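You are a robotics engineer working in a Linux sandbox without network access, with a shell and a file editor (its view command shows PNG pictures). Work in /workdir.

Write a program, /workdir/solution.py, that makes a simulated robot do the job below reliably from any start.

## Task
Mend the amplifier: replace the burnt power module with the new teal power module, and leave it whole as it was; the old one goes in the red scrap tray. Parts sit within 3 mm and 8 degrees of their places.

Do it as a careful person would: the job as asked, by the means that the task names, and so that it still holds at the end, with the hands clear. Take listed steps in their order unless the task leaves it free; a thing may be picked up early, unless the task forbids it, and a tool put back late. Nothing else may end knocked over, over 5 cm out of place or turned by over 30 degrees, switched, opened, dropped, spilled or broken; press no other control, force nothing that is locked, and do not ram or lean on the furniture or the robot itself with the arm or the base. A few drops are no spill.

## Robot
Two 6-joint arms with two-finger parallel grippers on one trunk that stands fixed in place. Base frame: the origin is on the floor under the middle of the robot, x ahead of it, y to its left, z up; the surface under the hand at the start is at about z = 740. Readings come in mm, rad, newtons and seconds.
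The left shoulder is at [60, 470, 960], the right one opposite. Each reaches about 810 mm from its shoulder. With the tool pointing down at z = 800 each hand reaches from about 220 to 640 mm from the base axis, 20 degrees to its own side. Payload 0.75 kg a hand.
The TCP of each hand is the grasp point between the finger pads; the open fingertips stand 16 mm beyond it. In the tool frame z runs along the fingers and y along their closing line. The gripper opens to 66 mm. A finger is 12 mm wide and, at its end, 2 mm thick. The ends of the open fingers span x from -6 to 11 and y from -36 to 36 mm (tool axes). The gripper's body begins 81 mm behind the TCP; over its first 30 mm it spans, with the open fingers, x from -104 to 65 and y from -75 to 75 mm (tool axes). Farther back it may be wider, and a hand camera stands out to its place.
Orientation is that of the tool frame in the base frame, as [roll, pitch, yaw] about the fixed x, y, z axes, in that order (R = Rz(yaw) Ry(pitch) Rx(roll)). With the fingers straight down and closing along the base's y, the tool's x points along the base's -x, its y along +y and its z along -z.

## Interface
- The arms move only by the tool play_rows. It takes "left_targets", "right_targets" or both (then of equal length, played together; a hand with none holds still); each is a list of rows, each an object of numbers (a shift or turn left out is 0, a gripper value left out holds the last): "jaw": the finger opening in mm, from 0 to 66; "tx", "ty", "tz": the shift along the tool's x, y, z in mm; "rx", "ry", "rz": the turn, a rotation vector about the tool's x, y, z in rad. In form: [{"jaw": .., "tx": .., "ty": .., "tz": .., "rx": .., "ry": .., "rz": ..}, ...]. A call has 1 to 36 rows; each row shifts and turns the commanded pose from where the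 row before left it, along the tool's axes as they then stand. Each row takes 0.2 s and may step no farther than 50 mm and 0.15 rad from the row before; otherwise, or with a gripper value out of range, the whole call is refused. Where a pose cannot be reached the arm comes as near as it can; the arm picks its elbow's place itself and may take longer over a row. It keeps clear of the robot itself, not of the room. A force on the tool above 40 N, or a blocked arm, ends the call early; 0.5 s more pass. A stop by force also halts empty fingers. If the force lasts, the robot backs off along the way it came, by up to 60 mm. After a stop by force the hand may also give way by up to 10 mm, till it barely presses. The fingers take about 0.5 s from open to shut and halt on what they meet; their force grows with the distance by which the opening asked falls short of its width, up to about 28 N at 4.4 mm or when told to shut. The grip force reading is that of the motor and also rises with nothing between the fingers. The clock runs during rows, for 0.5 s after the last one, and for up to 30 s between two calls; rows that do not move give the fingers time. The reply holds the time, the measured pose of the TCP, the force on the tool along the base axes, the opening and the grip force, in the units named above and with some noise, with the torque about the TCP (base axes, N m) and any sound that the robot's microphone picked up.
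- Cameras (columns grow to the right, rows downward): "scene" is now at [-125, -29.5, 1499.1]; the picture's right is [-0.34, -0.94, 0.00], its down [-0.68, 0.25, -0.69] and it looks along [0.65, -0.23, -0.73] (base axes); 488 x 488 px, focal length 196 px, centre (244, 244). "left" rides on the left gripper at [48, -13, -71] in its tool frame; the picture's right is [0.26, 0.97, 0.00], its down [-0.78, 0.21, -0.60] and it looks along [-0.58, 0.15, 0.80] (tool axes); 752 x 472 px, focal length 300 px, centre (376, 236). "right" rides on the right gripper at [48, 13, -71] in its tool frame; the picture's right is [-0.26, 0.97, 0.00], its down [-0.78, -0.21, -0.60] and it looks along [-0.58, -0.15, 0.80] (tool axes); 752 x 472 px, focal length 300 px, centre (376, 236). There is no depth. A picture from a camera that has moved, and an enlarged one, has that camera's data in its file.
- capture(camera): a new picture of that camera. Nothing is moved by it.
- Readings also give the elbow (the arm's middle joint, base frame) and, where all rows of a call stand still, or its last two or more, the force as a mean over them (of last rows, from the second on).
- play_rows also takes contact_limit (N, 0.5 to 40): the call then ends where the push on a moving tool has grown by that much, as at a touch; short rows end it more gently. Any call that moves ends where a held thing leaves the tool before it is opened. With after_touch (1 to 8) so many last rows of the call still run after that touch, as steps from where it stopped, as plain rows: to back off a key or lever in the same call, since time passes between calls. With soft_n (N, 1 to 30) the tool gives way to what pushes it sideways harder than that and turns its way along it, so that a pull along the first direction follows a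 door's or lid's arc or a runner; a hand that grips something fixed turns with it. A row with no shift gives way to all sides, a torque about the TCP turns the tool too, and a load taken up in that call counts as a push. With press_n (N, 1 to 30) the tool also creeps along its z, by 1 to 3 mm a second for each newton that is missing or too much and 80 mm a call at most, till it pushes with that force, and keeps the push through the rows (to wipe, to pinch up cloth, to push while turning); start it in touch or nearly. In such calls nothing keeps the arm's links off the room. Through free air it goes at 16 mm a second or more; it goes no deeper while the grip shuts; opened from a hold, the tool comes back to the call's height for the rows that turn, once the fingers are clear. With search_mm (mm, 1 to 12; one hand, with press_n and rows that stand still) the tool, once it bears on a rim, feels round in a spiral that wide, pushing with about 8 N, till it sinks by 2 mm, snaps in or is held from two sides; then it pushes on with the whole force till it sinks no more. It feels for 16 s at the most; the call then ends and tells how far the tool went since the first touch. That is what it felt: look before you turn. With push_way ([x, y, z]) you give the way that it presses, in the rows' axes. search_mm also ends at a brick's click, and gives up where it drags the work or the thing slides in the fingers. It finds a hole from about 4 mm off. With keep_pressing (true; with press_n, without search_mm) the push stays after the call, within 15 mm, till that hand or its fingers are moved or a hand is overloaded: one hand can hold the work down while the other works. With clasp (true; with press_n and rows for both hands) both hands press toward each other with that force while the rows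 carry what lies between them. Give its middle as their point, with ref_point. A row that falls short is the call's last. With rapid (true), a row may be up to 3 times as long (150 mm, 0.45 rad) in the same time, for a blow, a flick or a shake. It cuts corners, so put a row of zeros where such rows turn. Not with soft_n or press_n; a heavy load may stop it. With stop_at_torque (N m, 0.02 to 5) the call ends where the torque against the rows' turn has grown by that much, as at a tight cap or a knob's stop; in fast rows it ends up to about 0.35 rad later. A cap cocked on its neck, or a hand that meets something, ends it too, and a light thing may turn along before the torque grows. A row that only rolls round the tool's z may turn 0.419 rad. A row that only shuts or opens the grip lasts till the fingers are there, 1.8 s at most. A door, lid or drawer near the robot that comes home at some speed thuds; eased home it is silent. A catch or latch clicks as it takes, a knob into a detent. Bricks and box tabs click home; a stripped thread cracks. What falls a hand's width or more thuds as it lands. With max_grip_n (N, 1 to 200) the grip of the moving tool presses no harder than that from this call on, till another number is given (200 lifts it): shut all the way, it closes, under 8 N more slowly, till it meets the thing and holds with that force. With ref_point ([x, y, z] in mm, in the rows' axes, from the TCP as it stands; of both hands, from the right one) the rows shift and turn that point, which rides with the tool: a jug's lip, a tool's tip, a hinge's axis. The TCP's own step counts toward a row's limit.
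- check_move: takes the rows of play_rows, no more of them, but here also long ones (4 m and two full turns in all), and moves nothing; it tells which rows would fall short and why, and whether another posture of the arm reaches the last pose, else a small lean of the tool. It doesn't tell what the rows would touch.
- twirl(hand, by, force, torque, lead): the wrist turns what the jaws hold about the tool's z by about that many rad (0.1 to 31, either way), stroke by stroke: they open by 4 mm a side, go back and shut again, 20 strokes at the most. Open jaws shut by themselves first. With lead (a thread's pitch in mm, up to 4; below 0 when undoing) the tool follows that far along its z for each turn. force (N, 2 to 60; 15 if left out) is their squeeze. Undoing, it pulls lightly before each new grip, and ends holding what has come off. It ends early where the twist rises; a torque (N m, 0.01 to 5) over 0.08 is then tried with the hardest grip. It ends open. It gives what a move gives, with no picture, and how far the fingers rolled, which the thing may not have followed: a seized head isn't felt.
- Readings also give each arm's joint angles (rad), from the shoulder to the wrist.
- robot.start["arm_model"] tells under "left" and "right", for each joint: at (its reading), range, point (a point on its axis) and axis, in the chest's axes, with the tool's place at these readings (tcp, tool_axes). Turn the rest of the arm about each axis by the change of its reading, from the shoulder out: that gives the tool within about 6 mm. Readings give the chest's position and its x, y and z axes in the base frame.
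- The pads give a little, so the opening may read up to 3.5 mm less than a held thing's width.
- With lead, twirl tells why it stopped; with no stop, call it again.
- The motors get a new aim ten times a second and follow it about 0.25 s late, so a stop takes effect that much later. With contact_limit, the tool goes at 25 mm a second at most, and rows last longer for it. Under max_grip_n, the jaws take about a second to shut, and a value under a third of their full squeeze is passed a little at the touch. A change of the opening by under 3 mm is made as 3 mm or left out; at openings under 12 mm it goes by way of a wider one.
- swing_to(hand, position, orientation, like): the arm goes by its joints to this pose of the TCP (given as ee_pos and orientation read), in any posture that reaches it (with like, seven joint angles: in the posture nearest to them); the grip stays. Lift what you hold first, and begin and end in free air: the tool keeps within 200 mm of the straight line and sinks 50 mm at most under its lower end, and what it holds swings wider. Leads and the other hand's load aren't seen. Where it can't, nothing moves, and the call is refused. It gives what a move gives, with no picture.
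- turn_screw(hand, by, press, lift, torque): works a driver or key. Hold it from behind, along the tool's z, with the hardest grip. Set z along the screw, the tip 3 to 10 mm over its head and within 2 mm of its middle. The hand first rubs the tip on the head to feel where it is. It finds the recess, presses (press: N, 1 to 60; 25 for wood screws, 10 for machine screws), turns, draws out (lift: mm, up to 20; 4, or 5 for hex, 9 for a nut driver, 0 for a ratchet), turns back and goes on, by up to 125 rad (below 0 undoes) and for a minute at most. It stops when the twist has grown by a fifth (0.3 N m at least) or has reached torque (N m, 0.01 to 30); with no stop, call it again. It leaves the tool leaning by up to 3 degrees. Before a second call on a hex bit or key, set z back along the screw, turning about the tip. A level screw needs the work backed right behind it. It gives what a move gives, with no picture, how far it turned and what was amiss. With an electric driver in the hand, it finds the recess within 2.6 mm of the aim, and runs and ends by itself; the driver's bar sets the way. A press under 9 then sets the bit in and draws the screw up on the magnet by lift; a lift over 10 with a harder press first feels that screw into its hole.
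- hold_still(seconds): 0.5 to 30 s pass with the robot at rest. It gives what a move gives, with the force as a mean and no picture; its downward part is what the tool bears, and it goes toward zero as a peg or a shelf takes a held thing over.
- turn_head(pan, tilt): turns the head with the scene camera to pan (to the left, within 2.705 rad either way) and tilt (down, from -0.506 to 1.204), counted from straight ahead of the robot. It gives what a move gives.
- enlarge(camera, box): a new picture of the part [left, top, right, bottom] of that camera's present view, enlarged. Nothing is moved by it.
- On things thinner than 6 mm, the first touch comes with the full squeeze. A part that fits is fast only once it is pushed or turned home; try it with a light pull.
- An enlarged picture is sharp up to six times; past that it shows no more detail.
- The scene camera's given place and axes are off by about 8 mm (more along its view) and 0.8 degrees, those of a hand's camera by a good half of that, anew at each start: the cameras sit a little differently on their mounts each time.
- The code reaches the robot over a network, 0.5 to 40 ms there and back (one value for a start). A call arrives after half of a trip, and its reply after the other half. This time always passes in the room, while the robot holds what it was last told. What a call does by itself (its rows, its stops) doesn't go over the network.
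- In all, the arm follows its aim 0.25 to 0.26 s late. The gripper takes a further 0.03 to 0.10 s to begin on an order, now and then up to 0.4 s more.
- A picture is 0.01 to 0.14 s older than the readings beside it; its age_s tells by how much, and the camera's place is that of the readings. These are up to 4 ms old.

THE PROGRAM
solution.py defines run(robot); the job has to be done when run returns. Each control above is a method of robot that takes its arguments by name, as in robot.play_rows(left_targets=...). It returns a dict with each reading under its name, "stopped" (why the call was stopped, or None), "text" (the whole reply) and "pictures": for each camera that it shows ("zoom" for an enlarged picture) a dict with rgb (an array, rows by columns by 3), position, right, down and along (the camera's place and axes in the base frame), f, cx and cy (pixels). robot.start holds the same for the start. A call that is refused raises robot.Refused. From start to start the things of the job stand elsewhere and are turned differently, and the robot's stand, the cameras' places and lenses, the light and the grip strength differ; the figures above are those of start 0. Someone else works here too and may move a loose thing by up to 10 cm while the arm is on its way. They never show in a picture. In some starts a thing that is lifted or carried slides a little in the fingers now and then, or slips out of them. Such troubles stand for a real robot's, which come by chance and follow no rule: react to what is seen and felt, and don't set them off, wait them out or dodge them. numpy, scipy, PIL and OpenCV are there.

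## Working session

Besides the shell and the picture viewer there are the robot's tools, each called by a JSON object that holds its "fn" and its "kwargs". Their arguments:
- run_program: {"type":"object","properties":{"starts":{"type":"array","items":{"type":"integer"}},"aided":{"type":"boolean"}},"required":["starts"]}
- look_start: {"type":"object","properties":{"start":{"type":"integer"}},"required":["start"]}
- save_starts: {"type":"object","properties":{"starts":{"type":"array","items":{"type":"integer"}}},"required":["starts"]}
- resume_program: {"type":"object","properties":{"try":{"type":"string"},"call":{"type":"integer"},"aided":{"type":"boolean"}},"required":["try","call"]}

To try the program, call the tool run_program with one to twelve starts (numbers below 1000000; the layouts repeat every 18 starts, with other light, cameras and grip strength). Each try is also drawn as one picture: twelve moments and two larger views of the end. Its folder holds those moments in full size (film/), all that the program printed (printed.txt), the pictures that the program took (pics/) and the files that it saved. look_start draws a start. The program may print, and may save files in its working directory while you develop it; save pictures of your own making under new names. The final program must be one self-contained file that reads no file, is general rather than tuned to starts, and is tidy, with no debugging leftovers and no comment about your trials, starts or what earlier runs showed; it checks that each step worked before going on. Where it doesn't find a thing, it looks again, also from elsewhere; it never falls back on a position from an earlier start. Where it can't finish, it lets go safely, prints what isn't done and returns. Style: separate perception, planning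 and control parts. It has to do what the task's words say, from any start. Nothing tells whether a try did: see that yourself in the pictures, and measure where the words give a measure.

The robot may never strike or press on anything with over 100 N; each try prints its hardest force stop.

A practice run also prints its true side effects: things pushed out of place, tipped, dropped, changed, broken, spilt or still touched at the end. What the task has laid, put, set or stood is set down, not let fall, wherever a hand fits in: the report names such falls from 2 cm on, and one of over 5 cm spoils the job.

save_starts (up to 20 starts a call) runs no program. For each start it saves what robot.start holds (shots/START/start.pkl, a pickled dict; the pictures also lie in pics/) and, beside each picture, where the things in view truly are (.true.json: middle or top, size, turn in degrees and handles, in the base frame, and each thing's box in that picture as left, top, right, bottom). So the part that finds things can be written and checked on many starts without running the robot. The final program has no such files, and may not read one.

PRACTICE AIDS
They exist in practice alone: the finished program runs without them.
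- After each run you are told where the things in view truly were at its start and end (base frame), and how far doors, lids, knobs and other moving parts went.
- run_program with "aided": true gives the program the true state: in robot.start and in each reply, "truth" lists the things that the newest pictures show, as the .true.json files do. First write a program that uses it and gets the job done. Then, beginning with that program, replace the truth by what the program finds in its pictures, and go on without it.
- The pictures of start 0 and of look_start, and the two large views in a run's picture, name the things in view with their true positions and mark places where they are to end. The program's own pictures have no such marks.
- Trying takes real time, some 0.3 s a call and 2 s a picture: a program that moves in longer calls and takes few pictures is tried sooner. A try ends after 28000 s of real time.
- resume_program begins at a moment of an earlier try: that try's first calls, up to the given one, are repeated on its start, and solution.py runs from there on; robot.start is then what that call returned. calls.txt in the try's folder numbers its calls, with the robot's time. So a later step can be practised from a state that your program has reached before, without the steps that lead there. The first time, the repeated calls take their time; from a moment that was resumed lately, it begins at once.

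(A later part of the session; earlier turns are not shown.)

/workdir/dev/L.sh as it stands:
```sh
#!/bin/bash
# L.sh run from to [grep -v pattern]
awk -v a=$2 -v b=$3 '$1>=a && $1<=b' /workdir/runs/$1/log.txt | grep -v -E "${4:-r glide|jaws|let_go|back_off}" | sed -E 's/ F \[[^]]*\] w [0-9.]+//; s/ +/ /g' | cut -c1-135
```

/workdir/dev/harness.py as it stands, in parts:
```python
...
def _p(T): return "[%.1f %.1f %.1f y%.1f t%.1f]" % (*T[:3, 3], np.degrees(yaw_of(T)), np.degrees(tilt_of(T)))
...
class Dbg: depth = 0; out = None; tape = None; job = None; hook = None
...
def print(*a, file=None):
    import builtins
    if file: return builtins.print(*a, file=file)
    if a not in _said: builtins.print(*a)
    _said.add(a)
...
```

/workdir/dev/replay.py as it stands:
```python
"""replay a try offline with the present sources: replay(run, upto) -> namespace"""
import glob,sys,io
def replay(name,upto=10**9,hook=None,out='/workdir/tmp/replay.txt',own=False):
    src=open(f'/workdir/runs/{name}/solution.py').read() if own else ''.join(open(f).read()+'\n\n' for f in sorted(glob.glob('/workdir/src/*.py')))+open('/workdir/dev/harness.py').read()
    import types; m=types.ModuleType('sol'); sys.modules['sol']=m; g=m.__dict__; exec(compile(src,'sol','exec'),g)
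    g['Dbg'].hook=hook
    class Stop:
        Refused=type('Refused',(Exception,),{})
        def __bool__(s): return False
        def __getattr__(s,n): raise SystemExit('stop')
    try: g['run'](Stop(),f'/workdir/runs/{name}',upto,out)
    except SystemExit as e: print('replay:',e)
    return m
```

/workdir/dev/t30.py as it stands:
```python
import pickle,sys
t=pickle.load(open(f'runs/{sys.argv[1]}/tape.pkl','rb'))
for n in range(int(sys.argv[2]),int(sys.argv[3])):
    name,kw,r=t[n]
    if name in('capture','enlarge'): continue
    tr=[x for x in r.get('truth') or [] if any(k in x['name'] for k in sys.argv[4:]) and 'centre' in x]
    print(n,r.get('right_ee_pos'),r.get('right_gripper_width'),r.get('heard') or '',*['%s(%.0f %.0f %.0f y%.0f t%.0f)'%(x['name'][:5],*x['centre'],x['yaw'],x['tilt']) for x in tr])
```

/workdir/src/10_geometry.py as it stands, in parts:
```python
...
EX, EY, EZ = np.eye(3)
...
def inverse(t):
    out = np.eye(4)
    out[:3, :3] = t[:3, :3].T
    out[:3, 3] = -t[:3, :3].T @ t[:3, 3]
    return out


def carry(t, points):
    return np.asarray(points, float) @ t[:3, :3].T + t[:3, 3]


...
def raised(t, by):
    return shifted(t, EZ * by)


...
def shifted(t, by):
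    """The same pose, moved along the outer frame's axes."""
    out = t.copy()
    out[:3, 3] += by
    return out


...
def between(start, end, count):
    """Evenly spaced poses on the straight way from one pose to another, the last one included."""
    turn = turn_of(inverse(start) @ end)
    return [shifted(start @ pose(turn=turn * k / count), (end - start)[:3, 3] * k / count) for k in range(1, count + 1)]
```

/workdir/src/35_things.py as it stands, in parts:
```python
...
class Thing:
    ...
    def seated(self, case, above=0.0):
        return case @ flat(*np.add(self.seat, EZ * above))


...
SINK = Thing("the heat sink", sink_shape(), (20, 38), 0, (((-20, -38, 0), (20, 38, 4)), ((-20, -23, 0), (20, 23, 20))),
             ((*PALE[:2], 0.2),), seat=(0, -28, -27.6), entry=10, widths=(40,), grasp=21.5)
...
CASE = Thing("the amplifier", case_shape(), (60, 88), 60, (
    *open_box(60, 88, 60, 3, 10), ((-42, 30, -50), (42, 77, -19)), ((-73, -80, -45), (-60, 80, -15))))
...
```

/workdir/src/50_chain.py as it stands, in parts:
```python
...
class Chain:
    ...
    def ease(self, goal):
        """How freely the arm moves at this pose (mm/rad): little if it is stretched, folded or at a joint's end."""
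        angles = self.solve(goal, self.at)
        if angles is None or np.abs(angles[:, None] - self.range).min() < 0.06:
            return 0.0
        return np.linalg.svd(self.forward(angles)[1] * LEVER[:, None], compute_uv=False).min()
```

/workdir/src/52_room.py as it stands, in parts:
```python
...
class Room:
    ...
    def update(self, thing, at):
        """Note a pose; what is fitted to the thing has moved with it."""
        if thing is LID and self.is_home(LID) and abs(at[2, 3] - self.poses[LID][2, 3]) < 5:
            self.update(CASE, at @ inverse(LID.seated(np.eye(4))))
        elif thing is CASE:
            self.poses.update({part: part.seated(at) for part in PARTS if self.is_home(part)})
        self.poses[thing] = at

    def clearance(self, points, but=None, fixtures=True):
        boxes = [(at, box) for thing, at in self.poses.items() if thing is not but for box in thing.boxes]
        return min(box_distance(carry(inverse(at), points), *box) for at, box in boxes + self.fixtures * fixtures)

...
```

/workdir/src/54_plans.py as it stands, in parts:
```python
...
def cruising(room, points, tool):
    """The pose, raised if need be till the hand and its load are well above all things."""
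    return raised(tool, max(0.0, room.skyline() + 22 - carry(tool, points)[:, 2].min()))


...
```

```bash
cd /workdir; dev/L.sh 028_start65 130 200 'jaws|let_go|back_off|settle|glide' | head -60;  PYTHONPATH=$PYTHONPATH:dev:. python3 dev/t30.py 028_start65 103 112 heat 'amplifier'; PYTHONPATH=$PYTHONPATH:dev:. python3 dev/t30.py 028_start65 128 137 heat 'amplifier'
```

```text
 130 r lean 3 [359.4 -55.5 794.8 y89.8 t0.5] miss -0.1 0.1 -0.6 0.1 0.1 0.0
 131 r lean 6 [359.5 -55.1 797.0 y89.9 t0.4] miss -0.2 -0.3 -2.8 0.0 0.1 -0.0
 132 r lean 9 [360.1 -54.3 799.5 y90.0 t0.4] miss -0.8 -1.1 -5.3 0.0 0.3 -0.2
 133 r lean 12 [361.2 -51.4 807.3 y90.0 t0.7] miss -1.9 -4.0 -13.1 -1.0 0.7 -0.1
 133 lift T[359.3 -55.4 794.2 y89.8 t0.5]
 135 grip -0.0 0.2 0.9 0.3 0.0 0.3 load [359.7 -57.4 821.0 y0.2 t0.4] true(358 -55 830 y0 t0)
 135 park
 138 grip 0.1 0.2 -4.2 0.3 -0.2 -0.2 load [532.2 -470.2 761.6 y-0.3 t0.1] true(533 -465 773 y0 t0)
 138 lower_onto [530.0 -470.0 740.0 y0.0 t0.0]
 141 r lean -2 [528.1 -467.4 764.6 y90.2 t0.5] miss 1.9 0.1 1.1 0.0 -0.2 -0.0
 142 r lean -5 [528.2 -467.4 764.4 y90.1 t0.5] miss 1.8 0.1 1.3 0.0 -0.2 0.1
 143 r lean -8 [528.3 -467.4 764.0 y90.1 t0.4] miss 1.7 0.2 1.6 0.0 -0.1 0.1
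 146 set_aside heat sink
 146 observe heat sink
 148 spot heat sink [528.1 -471.2 739.7 y-0.1 t0.5] (0.98, 251) 1 true(529 -465 750 y0 t0)
 148 persist put the burnt module in the scrap tray
 148 scrap
 148 prepare_brace
 149 calibrate_camera
 150 calibrate_camera
 154 calibrate_joints amplifier [357.4 -32.2 799.7 y-0.3 t0.0]
 156 spot amplifier [358.9 -27.1 798.5 y0.4 t0.9] (0.97, 263) 1 true(352 -27 770 y1 t0)
 156 offsets [-0.0 -0.0 -0.0 0.9 -0.1 -0.0] [356.2 -30.5 799.7 y0.7 t0.0] miss 0.0
 158 spot amplifier [356.6 -30.4 800.2 y0.8 t0.2] (0.94, 305) 1 true(352 -27 770 y1 t0)
 158 offsets [ 0.0 -0.0 -0.1 0.9 -0.1 0.3] [356.9 -30.1 799.7 y1.1 t0.0] miss 0.2
 160 spot amplifier [356.3 -29.1 799.6 y1.0 t0.4] (0.92, 264) 1 true(352 -27 770 y1 t0)
 160 offsets [-0.0 0.0 -0.1 0.8 0.1 -0.2] [356.0 -29.5 799.7 y0.5 t0.0] miss 0.8
 162 spot amplifier [356.7 -29.1 800.3 y0.6 t0.3] (0.85, 333) 4 true(352 -27 770 y1 t0)
 162 offsets [-0.0 0.2 -0.5 0.7 0.3 -0.4] [356.7 -30.3 799.7 y0.3 t0.0] miss 0.8
 164 observe burnt module
 164 observe amplifier
 166 spot amplifier [360.5 -28.9 799.7 y0.4 t0.2] (0.91, 275) 1 true(352 -27 770 y1 t0)
 167 spot burnt module [360.5 -57.7 773.7 y0.4 t0.4] (1.0, 108) 1 true(358 -55 762 y1 t0)
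 167 !! scrap Trouble('the amplifier has been moved')
 167 recover
 167 end_brace
 172 scrap
 172 prepare_brace
 173 calibrate_camera
 174 calibrate_camera
 178 calibrate_joints amplifier [360.5 -28.9 799.7 y0.4 t0.0]
 180 spot amplifier [358.9 -27.5 798.4 y0.4 t0.9] (0.92, 254) 1 true(352 -27 770 y1 t0)
 180 offsets [ 0.0 -0.1 -0.0 0.9 0.0 0.0] [355.9 -30.2 799.7 y0.7 t0.0] miss 0.0
 182 spot amplifier [355.8 -30.0 800.5 y0.7 t0.1] (0.94, 310) 1 true(352 -27 770 y1 t0)
 182 offsets [ 0.0 0.2 -0.3 0.9 0.2 0.0] [356.3 -30.7 799.7 y0.7 t0.0] miss 0.3
 184 spot amplifier [355.9 -29.6 799.2 y0.7 t0.4] (0.88, 256) 1 true(352 -27 770 y1 t0)
 184 offsets [-0.0 0.1 -0.3 0.8 0.3 -0.4] [355.8 -29.9 799.7 y0.3 t0.0] miss 0.6
 186 spot amplifier [356.4 -30.0 800.4 y0.3 t0.2] (0.87, 333) 4 true(352 -27 770 y1 t0)
 186 offsets [-0.0 0.1 -0.3 0.7 0.3 -0.4] [356.1 -29.9 799.7 y0.2 t0.0] miss 0.7
 188 observe burnt module
 188 observe amplifier
 190 spot amplifier [360.4 -29.0 800.0 y0.4 t0.3] (0.96, 270) 1 true(352 -27 770 y1 t0)
 191 spot burnt module [360.1 -58.3 773.8 y0.3 t0.5] (1.0, 108) 1 true(358 -55 762 y1 t0)
 191 pick burnt module
 191 close_on burnt module grasp[-0.0 -5.0 2.0 y-90.0 t15.0] w32 o46 True
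 194 spot burnt module [360.1 -57.1 773.1 y0.4 t0.9] (1.0, 108) 1 true(358 -55 762 y1 t0)
 198 spot burnt module [360.2 -57.3 772.7 y0.4 t0.8] (1.0, 108) 1 true(358 -55 762 y1 t0)
 199 brace
103 [354.7, -52.7, 794.8] 54.5  heat (355 -58 783 y-90 t0) ampli(358 -484 756 y-180 t0) ampli(349 -30 770 y-90 t0)
104 [354.4, -52.7, 794.5] 38.9  heat (356 -58 783 y-90 t0) ampli(358 -484 756 y-180 t0) ampli(350 -30 770 y-90 t0)
105 [354.5, -52.5, 795.3] 38.9  heat (356 -57 784 y-90 t0) ampli(358 -484 756 y-180 t0) ampli(350 -30 770 y-90 t0)
106 [354.5, -52.4, 795.7] 38.9  heat (356 -57 784 y-90 t0) ampli(358 -484 756 y-180 t0) ampli(350 -30 770 y-90 t0)
107 [354.3, -52.6, 796.2] 38.9  heat (356 -57 785 y-90 t0) ampli(358 -484 756 y-180 t0) ampli(350 -30 770 y-90 t0)
108 [355.5, -51.4, 798.5] 38.9  heat (357 -56 787 y-90 t0) ampli(358 -484 756 y-180 t0) ampli(351 -29 770 y-90 t0)
109 [355.6, -51.3, 798.6] 38.9  heat (357 -56 787 y-90 t0) ampli(358 -484 756 y-180 t0) ampli(351 -28 770 y-90 t0)
110 [355.5, -51.5, 798.5] 54.1  heat (357 -56 783 y-90 t0) ampli(358 -484 756 y-180 t0) ampli(351 -28 770 y-90 t0)
111 [354.0, -54.4, 826.6] 54.1  heat (357 -56 783 y-90 t0) ampli(358 -484 756 y-180 t0) ampli(351 -28 770 y-90 t0)
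128 [355.7, -51.5, 794.9] 54.1  heat (357 -56 783 y-90 t0) ampli(358 -484 756 y-180 t0) ampli(351 -28 770 y-90 t0)
129 [355.7, -51.3, 794.8] 38.9  heat (357 -56 783 y-90 t0) ampli(358 -484 756 y-180 t0) ampli(351 -28 770 y-90 t0)
130 [355.8, -51.4, 795.4] 38.9  heat (357 -56 784 y-90 t0) ampli(358 -484 756 y-180 t0) ampli(351 -28 770 y-90 t0)
131 [355.9, -51.0, 797.6] 38.9  heat (358 -56 786 y-90 t0) ampli(358 -484 756 y-180 t0) ampli(351 -28 770 y-90 t0)
132 [356.5, -50.2, 800.1] 38.9  heat (358 -55 788 y-90 t0) ampli(358 -484 756 y-180 t0) ampli(352 -27 770 y-89 t0)
133 [357.6, -47.3, 807.9] 38.9  heat (359 -52 796 y-90 t1) ampli(358 -484 756 y-180 t0) ampli(352 -27 770 y-89 t0)
134 [356.0, -50.4, 842.1] 38.9  heat (358 -55 830 y-90 t0) ampli(358 -484 756 y-180 t0) ampli(352 -27 770 y-89 t0)
```

```bash
cd /workdir; dev/L.sh 028_start63 188 290 'jaws|let_go|back_off|settle|lean|end_brace' | head -120
```

```text
 188 r glide [346.7 -78.9 877.7 y89.9 t0.5] miss -0.8 -2.1 -2.5 -0.5 -0.0 0.1
 189 spot amplifier [345.5 -27.2 800.4 y1.1 t0.2] (0.97, 264) 1 true(350 -30 770 y1 t0)
 190 spot new module [346.2 -55.4 773.3 y1.0 t0.7] (0.95, 131) 1 true(357 -58 762 y1 t1)
 190 persist refit the heat sink
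 190 fit heat sink
 190 gauge_case heat sink
 190 observe amplifier
 191 r glide [345.5 -81.8 876.6 y90.0 t0.1] miss -0.0 0.6 -1.3 -0.1 -0.0 -0.0
 192 spot amplifier [345.4 -27.3 800.1 y1.1 t0.2] (0.93, 262) 1 true(350 -30 770 y1 t0)
 192 observe heat sink
 193 r glide [579.6 -360.0 838.0 y90.1 t0.1] miss 2.1 1.5 0.7 0.1 0.0 -0.1
 194 spot heat sink [581.8 -329.7 740.7 y0.3 t0.0] (0.99, 245) 1 true(590 -334 750 y0 t0)
 194 pick heat sink
 194 grasp[0.0 2.8 21.5 y90.0 t0.0] w40 o54 True
 194 close_on heat sink grasp[0.0 2.8 21.5 y90.0 t0.0] w40 o54 True
 196 r glide [584.1 -325.6 799.2 y90.1 t0.2] miss -2.2 -1.3 -2.0 0.0 0.2 0.2
 197 spot heat sink None (0.23, 254) 1 true(636 -300 750 y9 t0)
 197 !! confirm Trouble('the heat sink is no longer seen where it was')
 197 recover
 198 r glide [582.5 -326.0 836.7 y90.1 t0.1] miss 1.6 0.4 2.0 0.1 -0.2 -0.0
 199 fit heat sink
 199 gauge_case heat sink
 199 observe amplifier
 200 r glide [347.1 -78.9 877.1 y89.8 t0.4] miss -1.6 -2.3 -2.0 -0.4 -0.0 0.2
 201 spot amplifier [345.5 -27.2 800.1 y1.1 t0.2] (0.96, 283) 1 true(350 -30 770 y1 t0)
 201 observe heat sink
 202 r glide [580.0 -359.0 837.3 y90.3 t0.3] miss 1.8 0.2 1.4 -0.2 -0.1 -0.3
 203 spot heat sink [627.0 -295.6 741.1 y9.9 t0.1] (0.98, 218) 6 true(636 -300 750 y9 t0)
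 203 pick heat sink
 203 grasp[0.0 0.4 21.9 y90.0 t15.0] w40 o54 True
 203 close_on heat sink grasp[0.0 0.4 21.9 y90.0 t15.0] w40 o54 True
 205 r glide [628.9 -303.8 798.3 y99.8 t14.5] miss -0.4 -0.4 -1.6 0.5 0.0 0.0
 206 spot heat sink [627.8 -294.9 740.4 y9.7 t0.4] (0.97, 204) 1 true(636 -300 750 y9 t0)
 207 r glide [629.4 -295.7 764.1 y99.4 t15.0] miss -1.7 1.2 -1.7 -0.1 0.4 0.3
 212 spot heat sink [627.8 -294.8 740.8 y9.7 t0.1] (0.97, 204) 1 true(636 -300 750 y9 t0)
 213 lift T[628.1 -294.4 761.4 y99.5 t15.0]
 214 r glide [627.3 -294.4 839.0 y99.3 t14.9] miss 0.8 0.0 3.9 0.2 -0.4 0.1
 215 grip 0.1 -0.1 1.2 -0.1 -0.4 -0.0 load [627.3 -294.9 818.2 y9.4 t0.3] true(635 -300 827 y9 t0)
 215 seat heat sink [0.0 -28.0 -27.6 y0.0 t0.0]
 215 !! glide Trouble("a pose is out of the arm's reach")
 215 recover
 216 r glide [627.5 -294.6 842.3 y99.3 t14.9] miss -0.2 0.2 0.6 -0.0 0.2 0.1
 217 park
 219 r glide [573.2 -318.8 790.5 y90.2 t15.2] miss -3.2 -0.8 -4.8 -0.1 0.1 -0.2
 220 grip 0.1 -0.1 1.1 -0.1 -0.4 0.0 load [573.2 -319.1 769.8 y0.2 t0.1] true(582 -324 779 y0 t0)
 220 lower_onto [570.0 -320.0 740.0 y0.0 t0.0]
 222 r glide [570.9 -320.2 767.0 y89.8 t15.2] miss -0.8 0.6 -1.2 -0.1 0.2 0.2
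 228 r glide [568.8 -329.0 792.5 y89.7 t14.9] miss 1.2 -1.0 2.4 0.1 -0.1 -0.1
 229 r glide [566.6 -329.8 839.7 y89.5 t14.8] miss 2.1 0.7 0.8 0.2 -0.0 0.2
 230 fit heat sink
 230 gauge_case heat sink
 230 observe amplifier
 231 r glide [347.1 -79.4 879.2 y89.8 t0.3] miss -1.6 -1.8 -4.1 -0.3 0.0 0.2
 232 spot amplifier [345.1 -27.3 799.9 y1.1 t0.2] (0.95, 283) 1 true(350 -30 770 y1 t0)
 232 observe heat sink
 233 r glide [568.5 -349.6 836.8 y89.8 t0.1] miss 1.2 -0.7 1.8 0.0 -0.1 0.2
 234 spot heat sink [570.7 -321.6 740.7 y-0.3 t0.0] (0.99, 245) 1 true(579 -326 750 y-1 t0)
 234 pick heat sink
 234 grasp[0.0 2.8 21.5 y90.0 t0.0] w40 o54 True
 234 close_on heat sink grasp[0.0 2.8 21.5 y90.0 t0.0] w40 o54 True
 236 r glide [572.2 -319.0 799.9 y89.9 t0.4] miss -1.5 0.2 -2.8 -0.1 0.4 -0.3
 237 spot heat sink [570.8 -321.2 740.4 y-0.3 t0.2] (0.99, 248) 1 true(579 -326 750 y-1 t0)
 239 r glide [571.1 -318.5 762.2 y89.9 t0.2] miss -0.3 0.1 -0.4 0.1 -0.2 -0.2
 240 spot heat sink [570.7 -321.2 740.4 y-0.4 t0.2] (0.99, 211) 1 true(579 -326 750 y-1 t0)
 241 lift T[571.0 -318.1 761.7 y89.7 t0.1]
 242 r glide [567.9 -318.5 837.3 y89.3 t0.7] miss 3.1 0.4 6.6 0.4 -0.5 0.4
 243 grip 0.1 0.1 0.0 -0.0 -0.3 -0.3 load [567.8 -321.4 815.8 y-1.0 t0.6] true(577 -325 825 y-1 t1)
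 243 seat heat sink [0.0 -28.0 -27.6 y0.0 t0.0]
 243 !! seat Trouble('there is no free way for the hand')
 243 recover
 244 r glide [568.2 -318.2 842.3 y89.3 t0.6] miss -0.3 -0.3 1.4 -0.1 0.1 -0.0
 245 park
 247 r glide [562.8 -316.5 790.2 y90.2 t0.2] miss -2.9 -0.8 -3.7 -0.1 0.3 0.0
 248 grip 0.1 0.1 0.1 -0.0 -0.2 -0.2 load [562.9 -319.1 768.8 y-0.0 t0.2] true(572 -324 778 y0 t0)
 248 lower_onto [560.0 -320.0 740.0 y0.0 t0.0]
 250 r glide [560.3 -317.1 766.3 y90.3 t0.3] miss -0.3 -0.2 0.1 -0.3 0.2 -0.1
 256 r glide [556.5 -317.4 796.2 y90.1 t1.0] miss 2.2 0.1 1.2 0.2 -0.3 -0.0
 257 r glide [556.1 -317.5 839.0 y90.0 t0.9] miss 0.4 0.2 0.0 -0.0 0.0 0.0
 258 fit heat sink
 258 gauge_case heat sink
 258 observe amplifier
 259 r glide [345.9 -79.0 878.6 y90.0 t0.1] miss -0.8 -2.3 -3.7 0.0 0.1 -0.0
 260 spot amplifier [345.5 -27.1 799.8 y1.1 t0.2] (0.96, 279) 1 true(350 -30 770 y1 t0)
 260 observe heat sink
 261 r glide [556.9 -349.8 836.2 y90.0 t0.3] miss 1.7 0.6 2.4 -0.2 -0.2 -0.0
 262 spot heat sink [558.5 -320.1 740.6 y0.0 t0.1] (0.99, 245) 1 true(567 -324 750 y0 t0)
 262 pick heat sink
 262 grasp[0.0 2.8 21.5 y90.0 t0.0] w40 o54 True
 262 close_on heat sink grasp[0.0 2.8 21.5 y90.0 t0.0] w40 o54 True
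 264 r glide [560.8 -317.4 799.0 y90.2 t0.5] miss -2.3 0.1 -1.9 0.0 0.5 -0.1
 265 spot heat sink [558.3 -320.2 740.3 y-0.2 t0.1] (0.98, 248) 1 true(567 -324 750 y0 t0)
 267 r glide [557.6 -316.0 762.8 y89.7 t0.2] miss 0.7 -1.4 -1.0 -0.1 -0.1 0.1
 276 spot heat sink [558.5 -320.1 740.6 y-0.2 t0.1] (0.99, 204) 1 true(567 -324 750 y0 t0)
 281 lift T[558.9 -317.5 761.3 y89.9 t0.4]
 282 r glide [557.8 -317.8 839.0 y90.0 t0.8] miss 1.0 0.3 3.9 0.2 -0.3 -0.0
 283 grip 0.3 0.3 0.5 -0.2 -0.8 -0.2 load [557.8 -320.4 818.0 y-0.2 t0.6] true(567 -324 827 y0 t0)
 283 seat heat sink [0.0 -28.0 -27.6 y0.0 t0.0]
 283 !! seat Trouble('there is no free way for the hand')
 283 recover
 284 r glide [557.8 -317.6 843.0 y90.0 t0.7] miss 0.0 -0.2 0.2 -0.0 0.2 -0.0
 285 park
 287 r glide [553.8 -316.7 789.8 y90.2 t0.5] miss -3.8 -0.8 -3.7 -0.1 0.4 0.0
 288 grip 0.2 0.2 0.5 -0.3 -0.7 -0.2 load [553.9 -319.2 768.8 y-0.0 t0.3] true(562 -323 778 y0 t0)
 288 lower_onto [550.0 -320.0 740.0 y0.0 t0.0]
 290 r glide [550.1 -317.8 767.3 y90.1 t0.7] miss -0.1 0.3 -1.3 0.1 0.1 0.1
```

```bash
cd /workdir; cat > dev/t44.py <<'E'
import sys,numpy as np
from replay import replay
m=replay('028_start63',243,own=True); globals().update({k:v for k,v in vars(m).items() if not k.startswith('__') and k!='print'})
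job=Dbg.job; room=job.room; h=job.right; chain=h.chain
at,box=room.fixtures[-1]; print(m._p(at),box, carry(at,[[0,0,0],[0,box[1][1],0]]))
print({k.name:m._p(v) for k,v in room.poses.items()})
pts=h.points; here=h.arm.tool; goal=raised(SINK.seated(room.poses[CASE]),35)@inverse(h.grip)
for extra in (0,60):
  for bend in (0,50,100,150):
    first, last = (raised(cruising(room, pts, end), extra) for end in (here, goal))
    middle = shifted(between(first, last, 2)[0], -bend * EX)
    st=[first] + between(first, middle, 6) + between(middle, last, 6)
    print(extra,bend,[round(room.clearance(carry(s,pts))) for s in st],[round(chain.ease(s)) for s in st])
E
PYTHONPATH=$PYTHONPATH:dev:. python3 dev/t44.py; dev/L.sh 028_start66 85 106 'jaws|let_go|back_off|settle|lean|end_brace'; dev/L.sh 028_start59 78 110 'jaws|let_go|back_off|settle|lean|end_brace'
```

```text
refit the heat sink: the heat sink is no longer seen where it was
refit the heat sink: a pose is out of the arm's reach
refit the heat sink: there is no free way for the hand
replay: stop
[451.5 -143.5 740.0 y-16.5 t18.0] ((0, -10, 0), (100, np.float64(380.3896935295568), 290)) [[ 451.5 -143.5  740.0]
 [ 559.8  221.2  740.0]]
{'the amplifier': '[345.1 -27.3 799.9 y1.1 t0.0]', 'the scrap tray': '[416.1 -296.8 766.1 y0.4 t0.0]', 'the carrier': '[276.5 -238.6 752.0 y0.9 t0.0]', 'the lid': '[439.0 -469.7 748.1 y-89.8 t0.0]', 'the burnt module': '[418.0 -292.7 765.2 y-179.7 t0.0]', 'the new module': '[345.6 -55.3 772.5 y1.1 t0.0]'}
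0 0 [16, 0, -16, -24, -8, -6, -20, -2, 10, 22, 22, 22, 29] [41, 43, 44, 46, 47, 47, 48, 48, 48, 48, 47, 46, 45]
0 50 [16, 3, -11, -2, 15, 6, 23, 29, 23, 22, 22, 22, 29] [41, 44, 47, 49, 50, 52, 52, 52, 51, 50, 49, 47, 45]
0 100 [16, 5, -6, 16, 29, 38, 44, 29, 23, 22, 22, 22, 29] [41, 46, 49, 51, 53, 54, 52, 54, 53, 52, 50, 48, 45]
0 150 [16, 7, -1, 40, 46, 56, 43, 29, 23, 22, 22, 22, 29] [41, 47, 51, 54, 52, 50, 49, 51, 53, 53, 51, 48, 45]
60 0 [17, 1, -15, -8, 4, -6, -3, 11, 28, 51, 74, 82, 84] [39, 41, 43, 45, 46, 46, 47, 47, 47, 47, 46, 45, 44]
60 50 [17, 3, -10, 11, 19, 15, 41, 50, 60, 74, 82, 82, 84] [39, 43, 46, 48, 50, 51, 52, 52, 51, 49, 48, 46, 44]
60 100 [17, 6, 1, 34, 32, 55, 88, 87, 82, 82, 82, 82, 84] [39, 44, 48, 51, 54, 55, 56, 55, 53, 52, 49, 47, 44]
60 150 [17, 8, 17, 48, 58, 95, 93, 87, 82, 82, 82, 82, 84] [39, 46, 50, 54, 56, 57, 56, 58, 56, 53, 51, 48, 44]
 88 calibrate_joints amplifier [404.4 -30.6 799.8 y0.0 t0.0]
 89 l glide [372.4 70.6 898.4 y-69.8 t0.1] miss 2.0 -1.2 1.4 -0.1 0.0 -0.2
 90 spot amplifier [407.5 -23.0 794.9 y-0.8 t2.5] (0.98, 292) 1 true(399 -30 770 y0 t0)
 90 offsets [-0.0 0.0 -0.2 1.9 -1.4 0.0] [406.6 -35.7 799.8 y-0.3 t0.0] miss 0.0
 91 l glide [397.5 32.5 862.9 y-90.5 t15.0] miss -0.5 1.9 -3.0 0.0 -0.0 0.2
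 92 spot amplifier [406.3 -35.9 800.1 y-0.3 t0.1] (0.92, 319) 1 true(399 -30 770 y0 t0)
 92 offsets [ 0.0 0.1 -0.4 1.9 -1.4 -0.3] [406.1 -36.2 799.8 y-0.7 t0.0] miss 0.1
 93 l glide [330.8 5.5 876.9 y-10.9 t0.2] miss 0.8 -0.8 2.9 -0.2 -0.0 0.2
 94 spot amplifier [406.5 -35.4 799.4 y-0.7 t0.2] (0.98, 242) 1 true(399 -30 770 y0 t0)
 94 offsets [-0.0 0.1 -0.4 1.9 -1.4 -0.5] [406.0 -36.4 799.8 y-0.9 t0.0] miss 0.4
 95 l glide [399.0 52.7 861.4 y-90.7 t30.0] miss -1.6 1.1 -1.6 -0.0 0.3 -0.3
 96 spot amplifier [406.2 -36.4 800.8 y-0.8 t0.2] (0.93, 350) 1 true(399 -30 770 y0 t0)
 96 offsets [-0.0 -0.0 -0.1 1.8 -1.5 -0.5] [405.9 -35.6 799.8 y-0.9 t0.0] miss 0.6
 97 l glide [410.1 84.7 883.0 y-91.0 t42.4] miss -2.4 0.6 -3.5 0.4 0.5 -0.1
 98 observe burnt module
 98 observe amplifier
 99 r glide [404.4 -87.4 873.8 y89.9 t0.7] miss -0.0 2.8 1.0 0.6 -0.4 0.1
 100 spot amplifier [404.9 -30.4 799.9 y0.0 t0.2] (0.93, 258) 1 true(399 -30 770 y0 t0)
 101 spot burnt module [404.9 -59.1 773.4 y0.0 t0.2] (1.0, 108) 1 true(405 -58 762 y0 t0)
 101 pick burnt module
 101 close_on burnt module grasp[-0.0 -5.0 2.0 y-90.0 t15.0] w32 o46 True
 102 !! glide Trouble("a pose is out of the arm's reach")
 102 recover
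 104 l glide [407.1 84.7 880.0 y-91.1 t42.0] miss 0.6 0.6 -0.5 0.0 0.0 0.2
 105 l glide [277.3 300.8 996.6 y-0.2 t0.5] miss 2.7 -0.8 3.4 0.1 -0.5 0.2
 106 r glide [404.6 -85.1 873.8 y90.4 t0.4] miss -0.7 -1.5 -0.1 -0.2 0.2 -0.3
 78 spot heat sink [331.0 -359.6 741.0 y-90.0 t0.0] (1.0, 251) 1 true(336 -361 750 y-90 t0)
 78 persist put the burnt module in the scrap tray
 78 scrap
 78 prepare_brace
 79 r glide [298.4 -482.0 920.4 y0.3 t0.3] miss 1.6 2.0 -0.4 0.0 0.3 -0.3
 79 calibrate_camera
 80 l glide [327.6 297.9 900.4 y0.0 t0.2] miss 2.4 2.1 -0.4 0.2 0.1 -0.0
 80 calibrate_camera
 84 calibrate_joints amplifier [397.6 -28.3 800.3 y0.3 t0.0]
 85 l glide [368.9 70.0 897.3 y-69.3 t0.0] miss -1.9 1.5 3.0 0.0 -0.0 -0.3
 86 spot amplifier [401.3 -47.3 806.4 y3.8 t3.6] (0.76, 300) 3 true(399 -30 770 y0 t0)
 86 offsets [-0.0 -0.1 0.2 -3.1 1.7 0.0] [406.1 -30.4 800.3 y3.0 t0.0] miss 0.0
 87 l glide [392.5 40.0 861.5 y-87.4 t14.7] miss -0.0 -1.1 -1.2 -0.3 0.3 0.3
 88 spot amplifier [406.2 -24.0 802.6 y2.1 t1.6] (0.9, 317) 1 true(399 -30 770 y0 t0)
 88 offsets [-0.0 -0.4 0.8 -3.9 1.9 -0.9] [404.7 -22.4 800.3 y1.4 t0.0] miss 3.0
 89 l glide [329.3 16.8 879.6 y-8.9 t0.1] miss -0.6 -0.9 0.6 0.0 0.1 0.2
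 90 spot amplifier [405.2 -19.0 800.3 y0.9 t0.7] (0.97, 256) 1 true(399 -30 770 y0 t0)
 90 offsets [-0.0 0.3 -0.5 -4.3 2.7 -1.3] [407.0 -21.5 800.3 y0.5 t0.0] miss 5.1
 91 l glide [397.0 67.3 861.0 y-89.2 t30.2] miss -0.8 1.1 -0.7 0.2 0.0 -0.3
 92 spot amplifier [407.1 -21.0 802.4 y0.3 t0.6] (0.91, 349) 1 true(399 -30 770 y0 t0)
 92 offsets [-0.0 -0.2 0.5 -4.4 2.3 -1.1] [405.9 -18.5 800.3 y0.7 t0.0] miss 5.5
 92 !! calibrate_joints Trouble('the amplifier was not seen at one place from several sides')
 92 recover
 93 r glide [300.7 -482.3 923.9 y0.2 t0.9] miss -2.3 0.3 -3.6 -0.0 0.6 0.1
 94 scrap
 94 prepare_brace
 95 r glide [299.2 -478.9 919.5 y-0.5 t0.2] miss 0.8 -1.1 0.5 0.1 0.2 0.5
 95 calibrate_camera
 96 l glide [329.9 298.4 899.1 y-0.3 t0.2] miss 0.1 1.6 0.9 0.2 -0.1 0.3
 96 calibrate_camera
 100 calibrate_joints amplifier [397.6 -28.3 800.3 y0.3 t0.0]
 101 l glide [368.5 75.6 897.9 y-69.0 t0.6] miss -1.5 -4.1 2.4 -0.4 -0.4 -0.6
 102 spot amplifier [400.7 -41.5 807.7 y2.8 t5.2] (0.97, 300) 1 true(399 -30 770 y0 t0)
 102 offsets [-0.0 -0.2 0.3 -4.6 2.5 0.0] [408.1 -17.2 800.3 y1.6 t0.0] miss 0.1
 103 l glide [395.1 53.5 861.6 y-88.4 t14.7] miss 0.9 -1.0 -1.3 -0.3 0.4 0.0
 104 spot amplifier [407.0 -17.4 800.8 y1.6 t0.1] (0.87, 318) 4 true(399 -30 770 y0 t0)
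 104 offsets [ 0.0 -0.1 0.1 -4.5 2.5 -0.3] [407.0 -17.9 800.3 y1.3 t0.0] miss 0.3
 105 l glide [329.5 20.7 879.4 y-9.2 t0.2] miss 1.6 -0.3 0.9 -0.0 -0.2 0.5
 106 spot amplifier [407.5 -17.5 800.6 y1.2 t0.3] (0.97, 243) 1 true(399 -30 770 y0 t0)
 106 offsets [ 0.0 0.3 -0.4 -4.6 2.6 -0.3] [408.4 -19.0 800.3 y1.2 t0.0] miss 0.5
 107 l glide [397.1 67.6 861.1 y-88.7 t30.2] miss -0.6 3.2 -0.9 0.2 0.1 -0.1
 108 spot amplifier [407.4 -19.7 801.1 y1.0 t0.6] (0.92, 349) 1 true(399 -30 770 y0 t0)
 108 offsets [-0.0 0.0 0.1 -4.6 2.3 -0.7] [407.3 -18.3 800.3 y0.9 t0.0] miss 1.0
 109 l glide [406.3 103.4 883.3 y-89.2 t42.2] miss -0.9 -0.8 -3.4 0.2 0.5 -0.1
 110 observe burnt module
 110 observe amplifier
```

View /workdir/runs/028_start63/film.png

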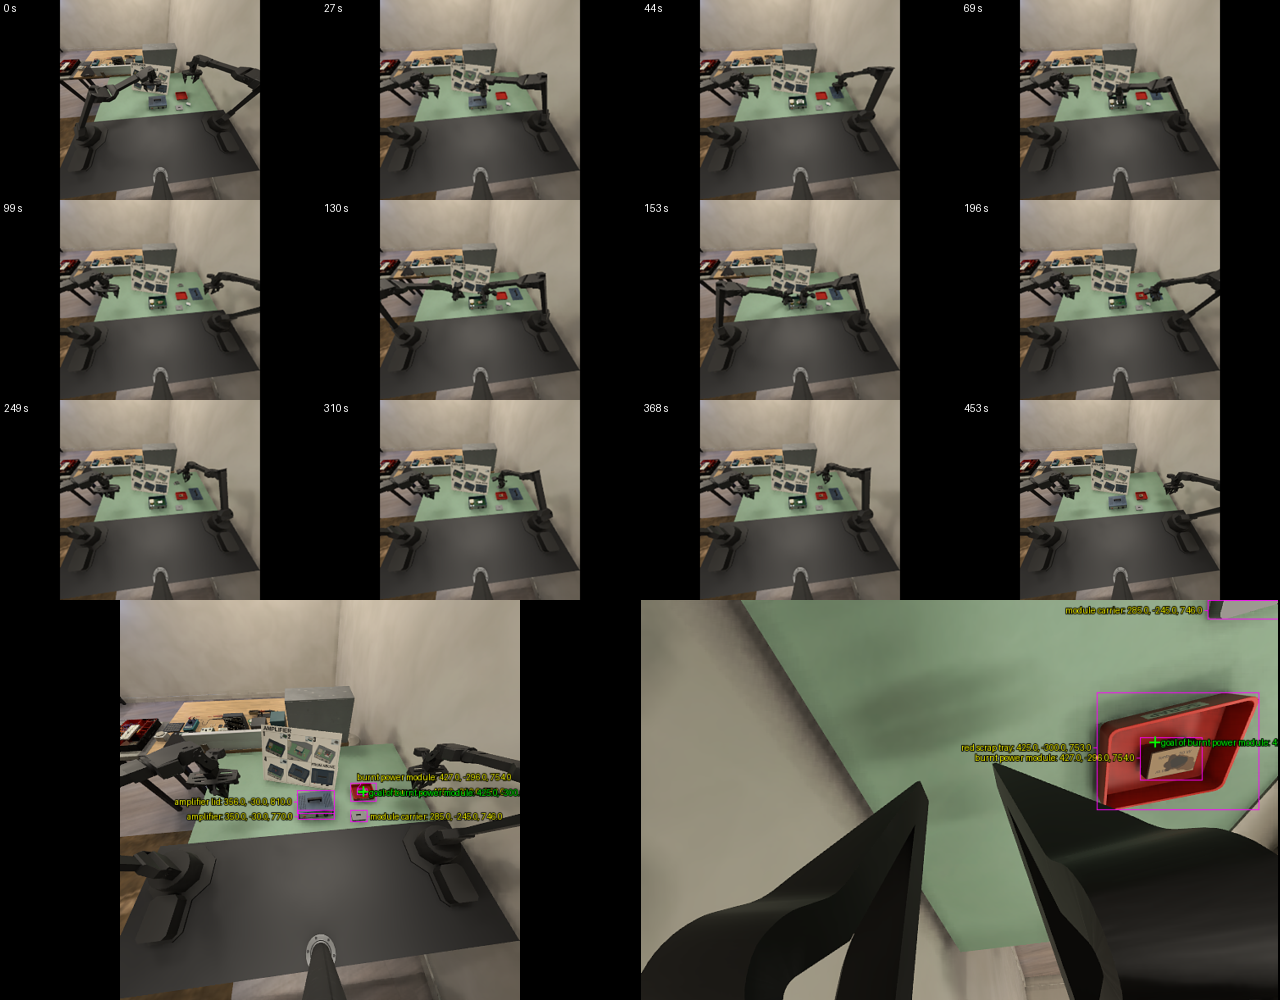

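```bash
cd /workdir; for r in 54 55 45; do n=$(grep -m1 DROP runs/027_start$r/log.txt | awk '{print $1}'); echo == $r $n; PYTHONPATH=$PYTHONPATH:dev:. python3 dev/t30.py 027_start$r $((n-6)) $((n+3)) teal; done; for r in 50 51 52; do n=$(grep -m1 DROP runs/027_start$r/log.txt | awk '{print $1}'); echo == $r $n; PYTHONPATH=$PYTHONPATH:dev:. python3 dev/t30.py 027_start$r $((n-4)) $((n+1)) heat burnt; done
```

```text
== 54 177
171 [323.3, -115.1, 764.9] 30.9  teal (321 -120 750 y3 t1)
172 [322.8, -116.3, 788.9] 30.9  teal (320 -121 774 y3 t1)
173 [317.5, -116.7, 799.0] 30.9  teal (314 -121 785 y3 t3)
174 [318.1, -115.7, 801.6] 37.9  teal (111 -141 90 y151 t54)
175 [318.3, -115.4, 801.9] 37.9 thud teal (144 -381 14 y-30 t174)
176 [317.7, -117.5, 826.7] 37.9  teal (146 -381 10 y-28 t180)
177 [318.1, -117.1, 828.4] 0.0  teal (146 -381 10 y-28 t180)
178 [319.4, -116.7, 829.5] 45.7  teal (146 -381 10 y-28 t180)
179 [320.6, -117.4, 864.3] 45.7  teal (146 -381 10 y-28 t180)
== 55 171
165 [535.2, -179.5, 762.8] 30.8  teal (531 -175 750 y20 t1)
166 [536.3, -180.1, 785.3] 30.8  teal (532 -176 773 y20 t1)
167 [539.8, -176.3, 811.1] 30.8  teal (537 -172 799 y20 t4)
168 [539.7, -176.6, 812.7] 37.6  teal (592 -151 750 y-160 t180)
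169 [539.6, -176.6, 812.8] 37.6  teal (592 -151 750 y-160 t180)
170 [538.2, -176.3, 837.8] 37.6  teal (592 -151 750 y-160 t180)
171 [537.9, -177.1, 838.6] 0.0  teal (592 -151 750 y-160 t180)
172 [537.9, -176.7, 839.1] 45.6  teal (592 -151 750 y-160 t180)
173 [535.1, -178.3, 873.7] 45.6  teal (592 -151 750 y-160 t180)
== 45 171
165 [314.9, -339.9, 763.2] 31.0  teal (314 -347 750 y61 t0)
166 [314.5, -340.6, 786.5] 31.0  teal (314 -347 773 y61 t0)
167 [312.8, -343.1, 815.7] 31.0  teal (313 -348 801 y61 t4)
168 [311.4, -343.8, 815.0] 38.0  teal (341 -299 750 y-123 t180)
169 [311.3, -343.9, 815.0] 38.0  teal (341 -299 750 y-123 t180)
170 [308.9, -345.9, 838.9] 38.0  teal (341 -299 750 y-123 t180)
171 [309.9, -345.8, 840.1] 0.0  teal (341 -299 750 y-123 t180)
172 [309.8, -346.0, 840.3] 46.4  teal (341 -299 750 y-123 t180)
173 [307.4, -348.3, 874.4] 46.4  teal (341 -299 750 y-123 t180)
== 50 77
73 [413.6, -53.5, 832.1] 39.1  heat (413 -58 822 y-90 t5)
74 [413.5, -53.3, 832.8] 46.1  heat (452 -59 770 y-91 t90)
75 [413.5, -53.3, 833.0] 46.1  heat (452 -59 770 y-91 t90)
76 [413.3, -53.9, 857.6] 46.1  heat (452 -59 770 y-91 t90)
77 [414.6, -53.0, 861.1] 0.0  heat (452 -59 770 y-91 t90)
== 51 71
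67 [451.3, -54.0, 838.1] 39.0  heat (451 -58 827 y-90 t3)
68 [451.8, -53.2, 838.9] 46.0  heat (421 -62 770 y-89 t39)
69 [451.8, -53.1, 838.9] 46.0  heat (421 -62 770 y-89 t39)
70 [452.9, -52.1, 868.4] 46.0  heat (421 -62 770 y-89 t39)
71 [452.1, -51.0, 870.5] 0.0  heat (421 -62 770 y-89 t39)
== 52 135
131 [359.5, -59.4, 834.1] 30.9  heat (308 -362 750 y-89 t0) burnt(358 -53 815 y-90 t1)
132 [359.9, -58.8, 834.7] 37.8  heat (308 -362 750 y-89 t0) burnt(324 -69 766 y110 t90)
133 [360.1, -58.7, 835.0] 37.8  heat (308 -362 750 y-89 t0) burnt(324 -69 766 y110 t90)
134 [360.5, -59.0, 859.9] 37.8  heat (308 -362 750 y-89 t0) burnt(324 -69 766 y110 t90)
135 [361.3, -58.9, 861.4] 0.0  heat (308 -362 750 y-89 t0) burnt(324 -69 766 y110 t90)
```

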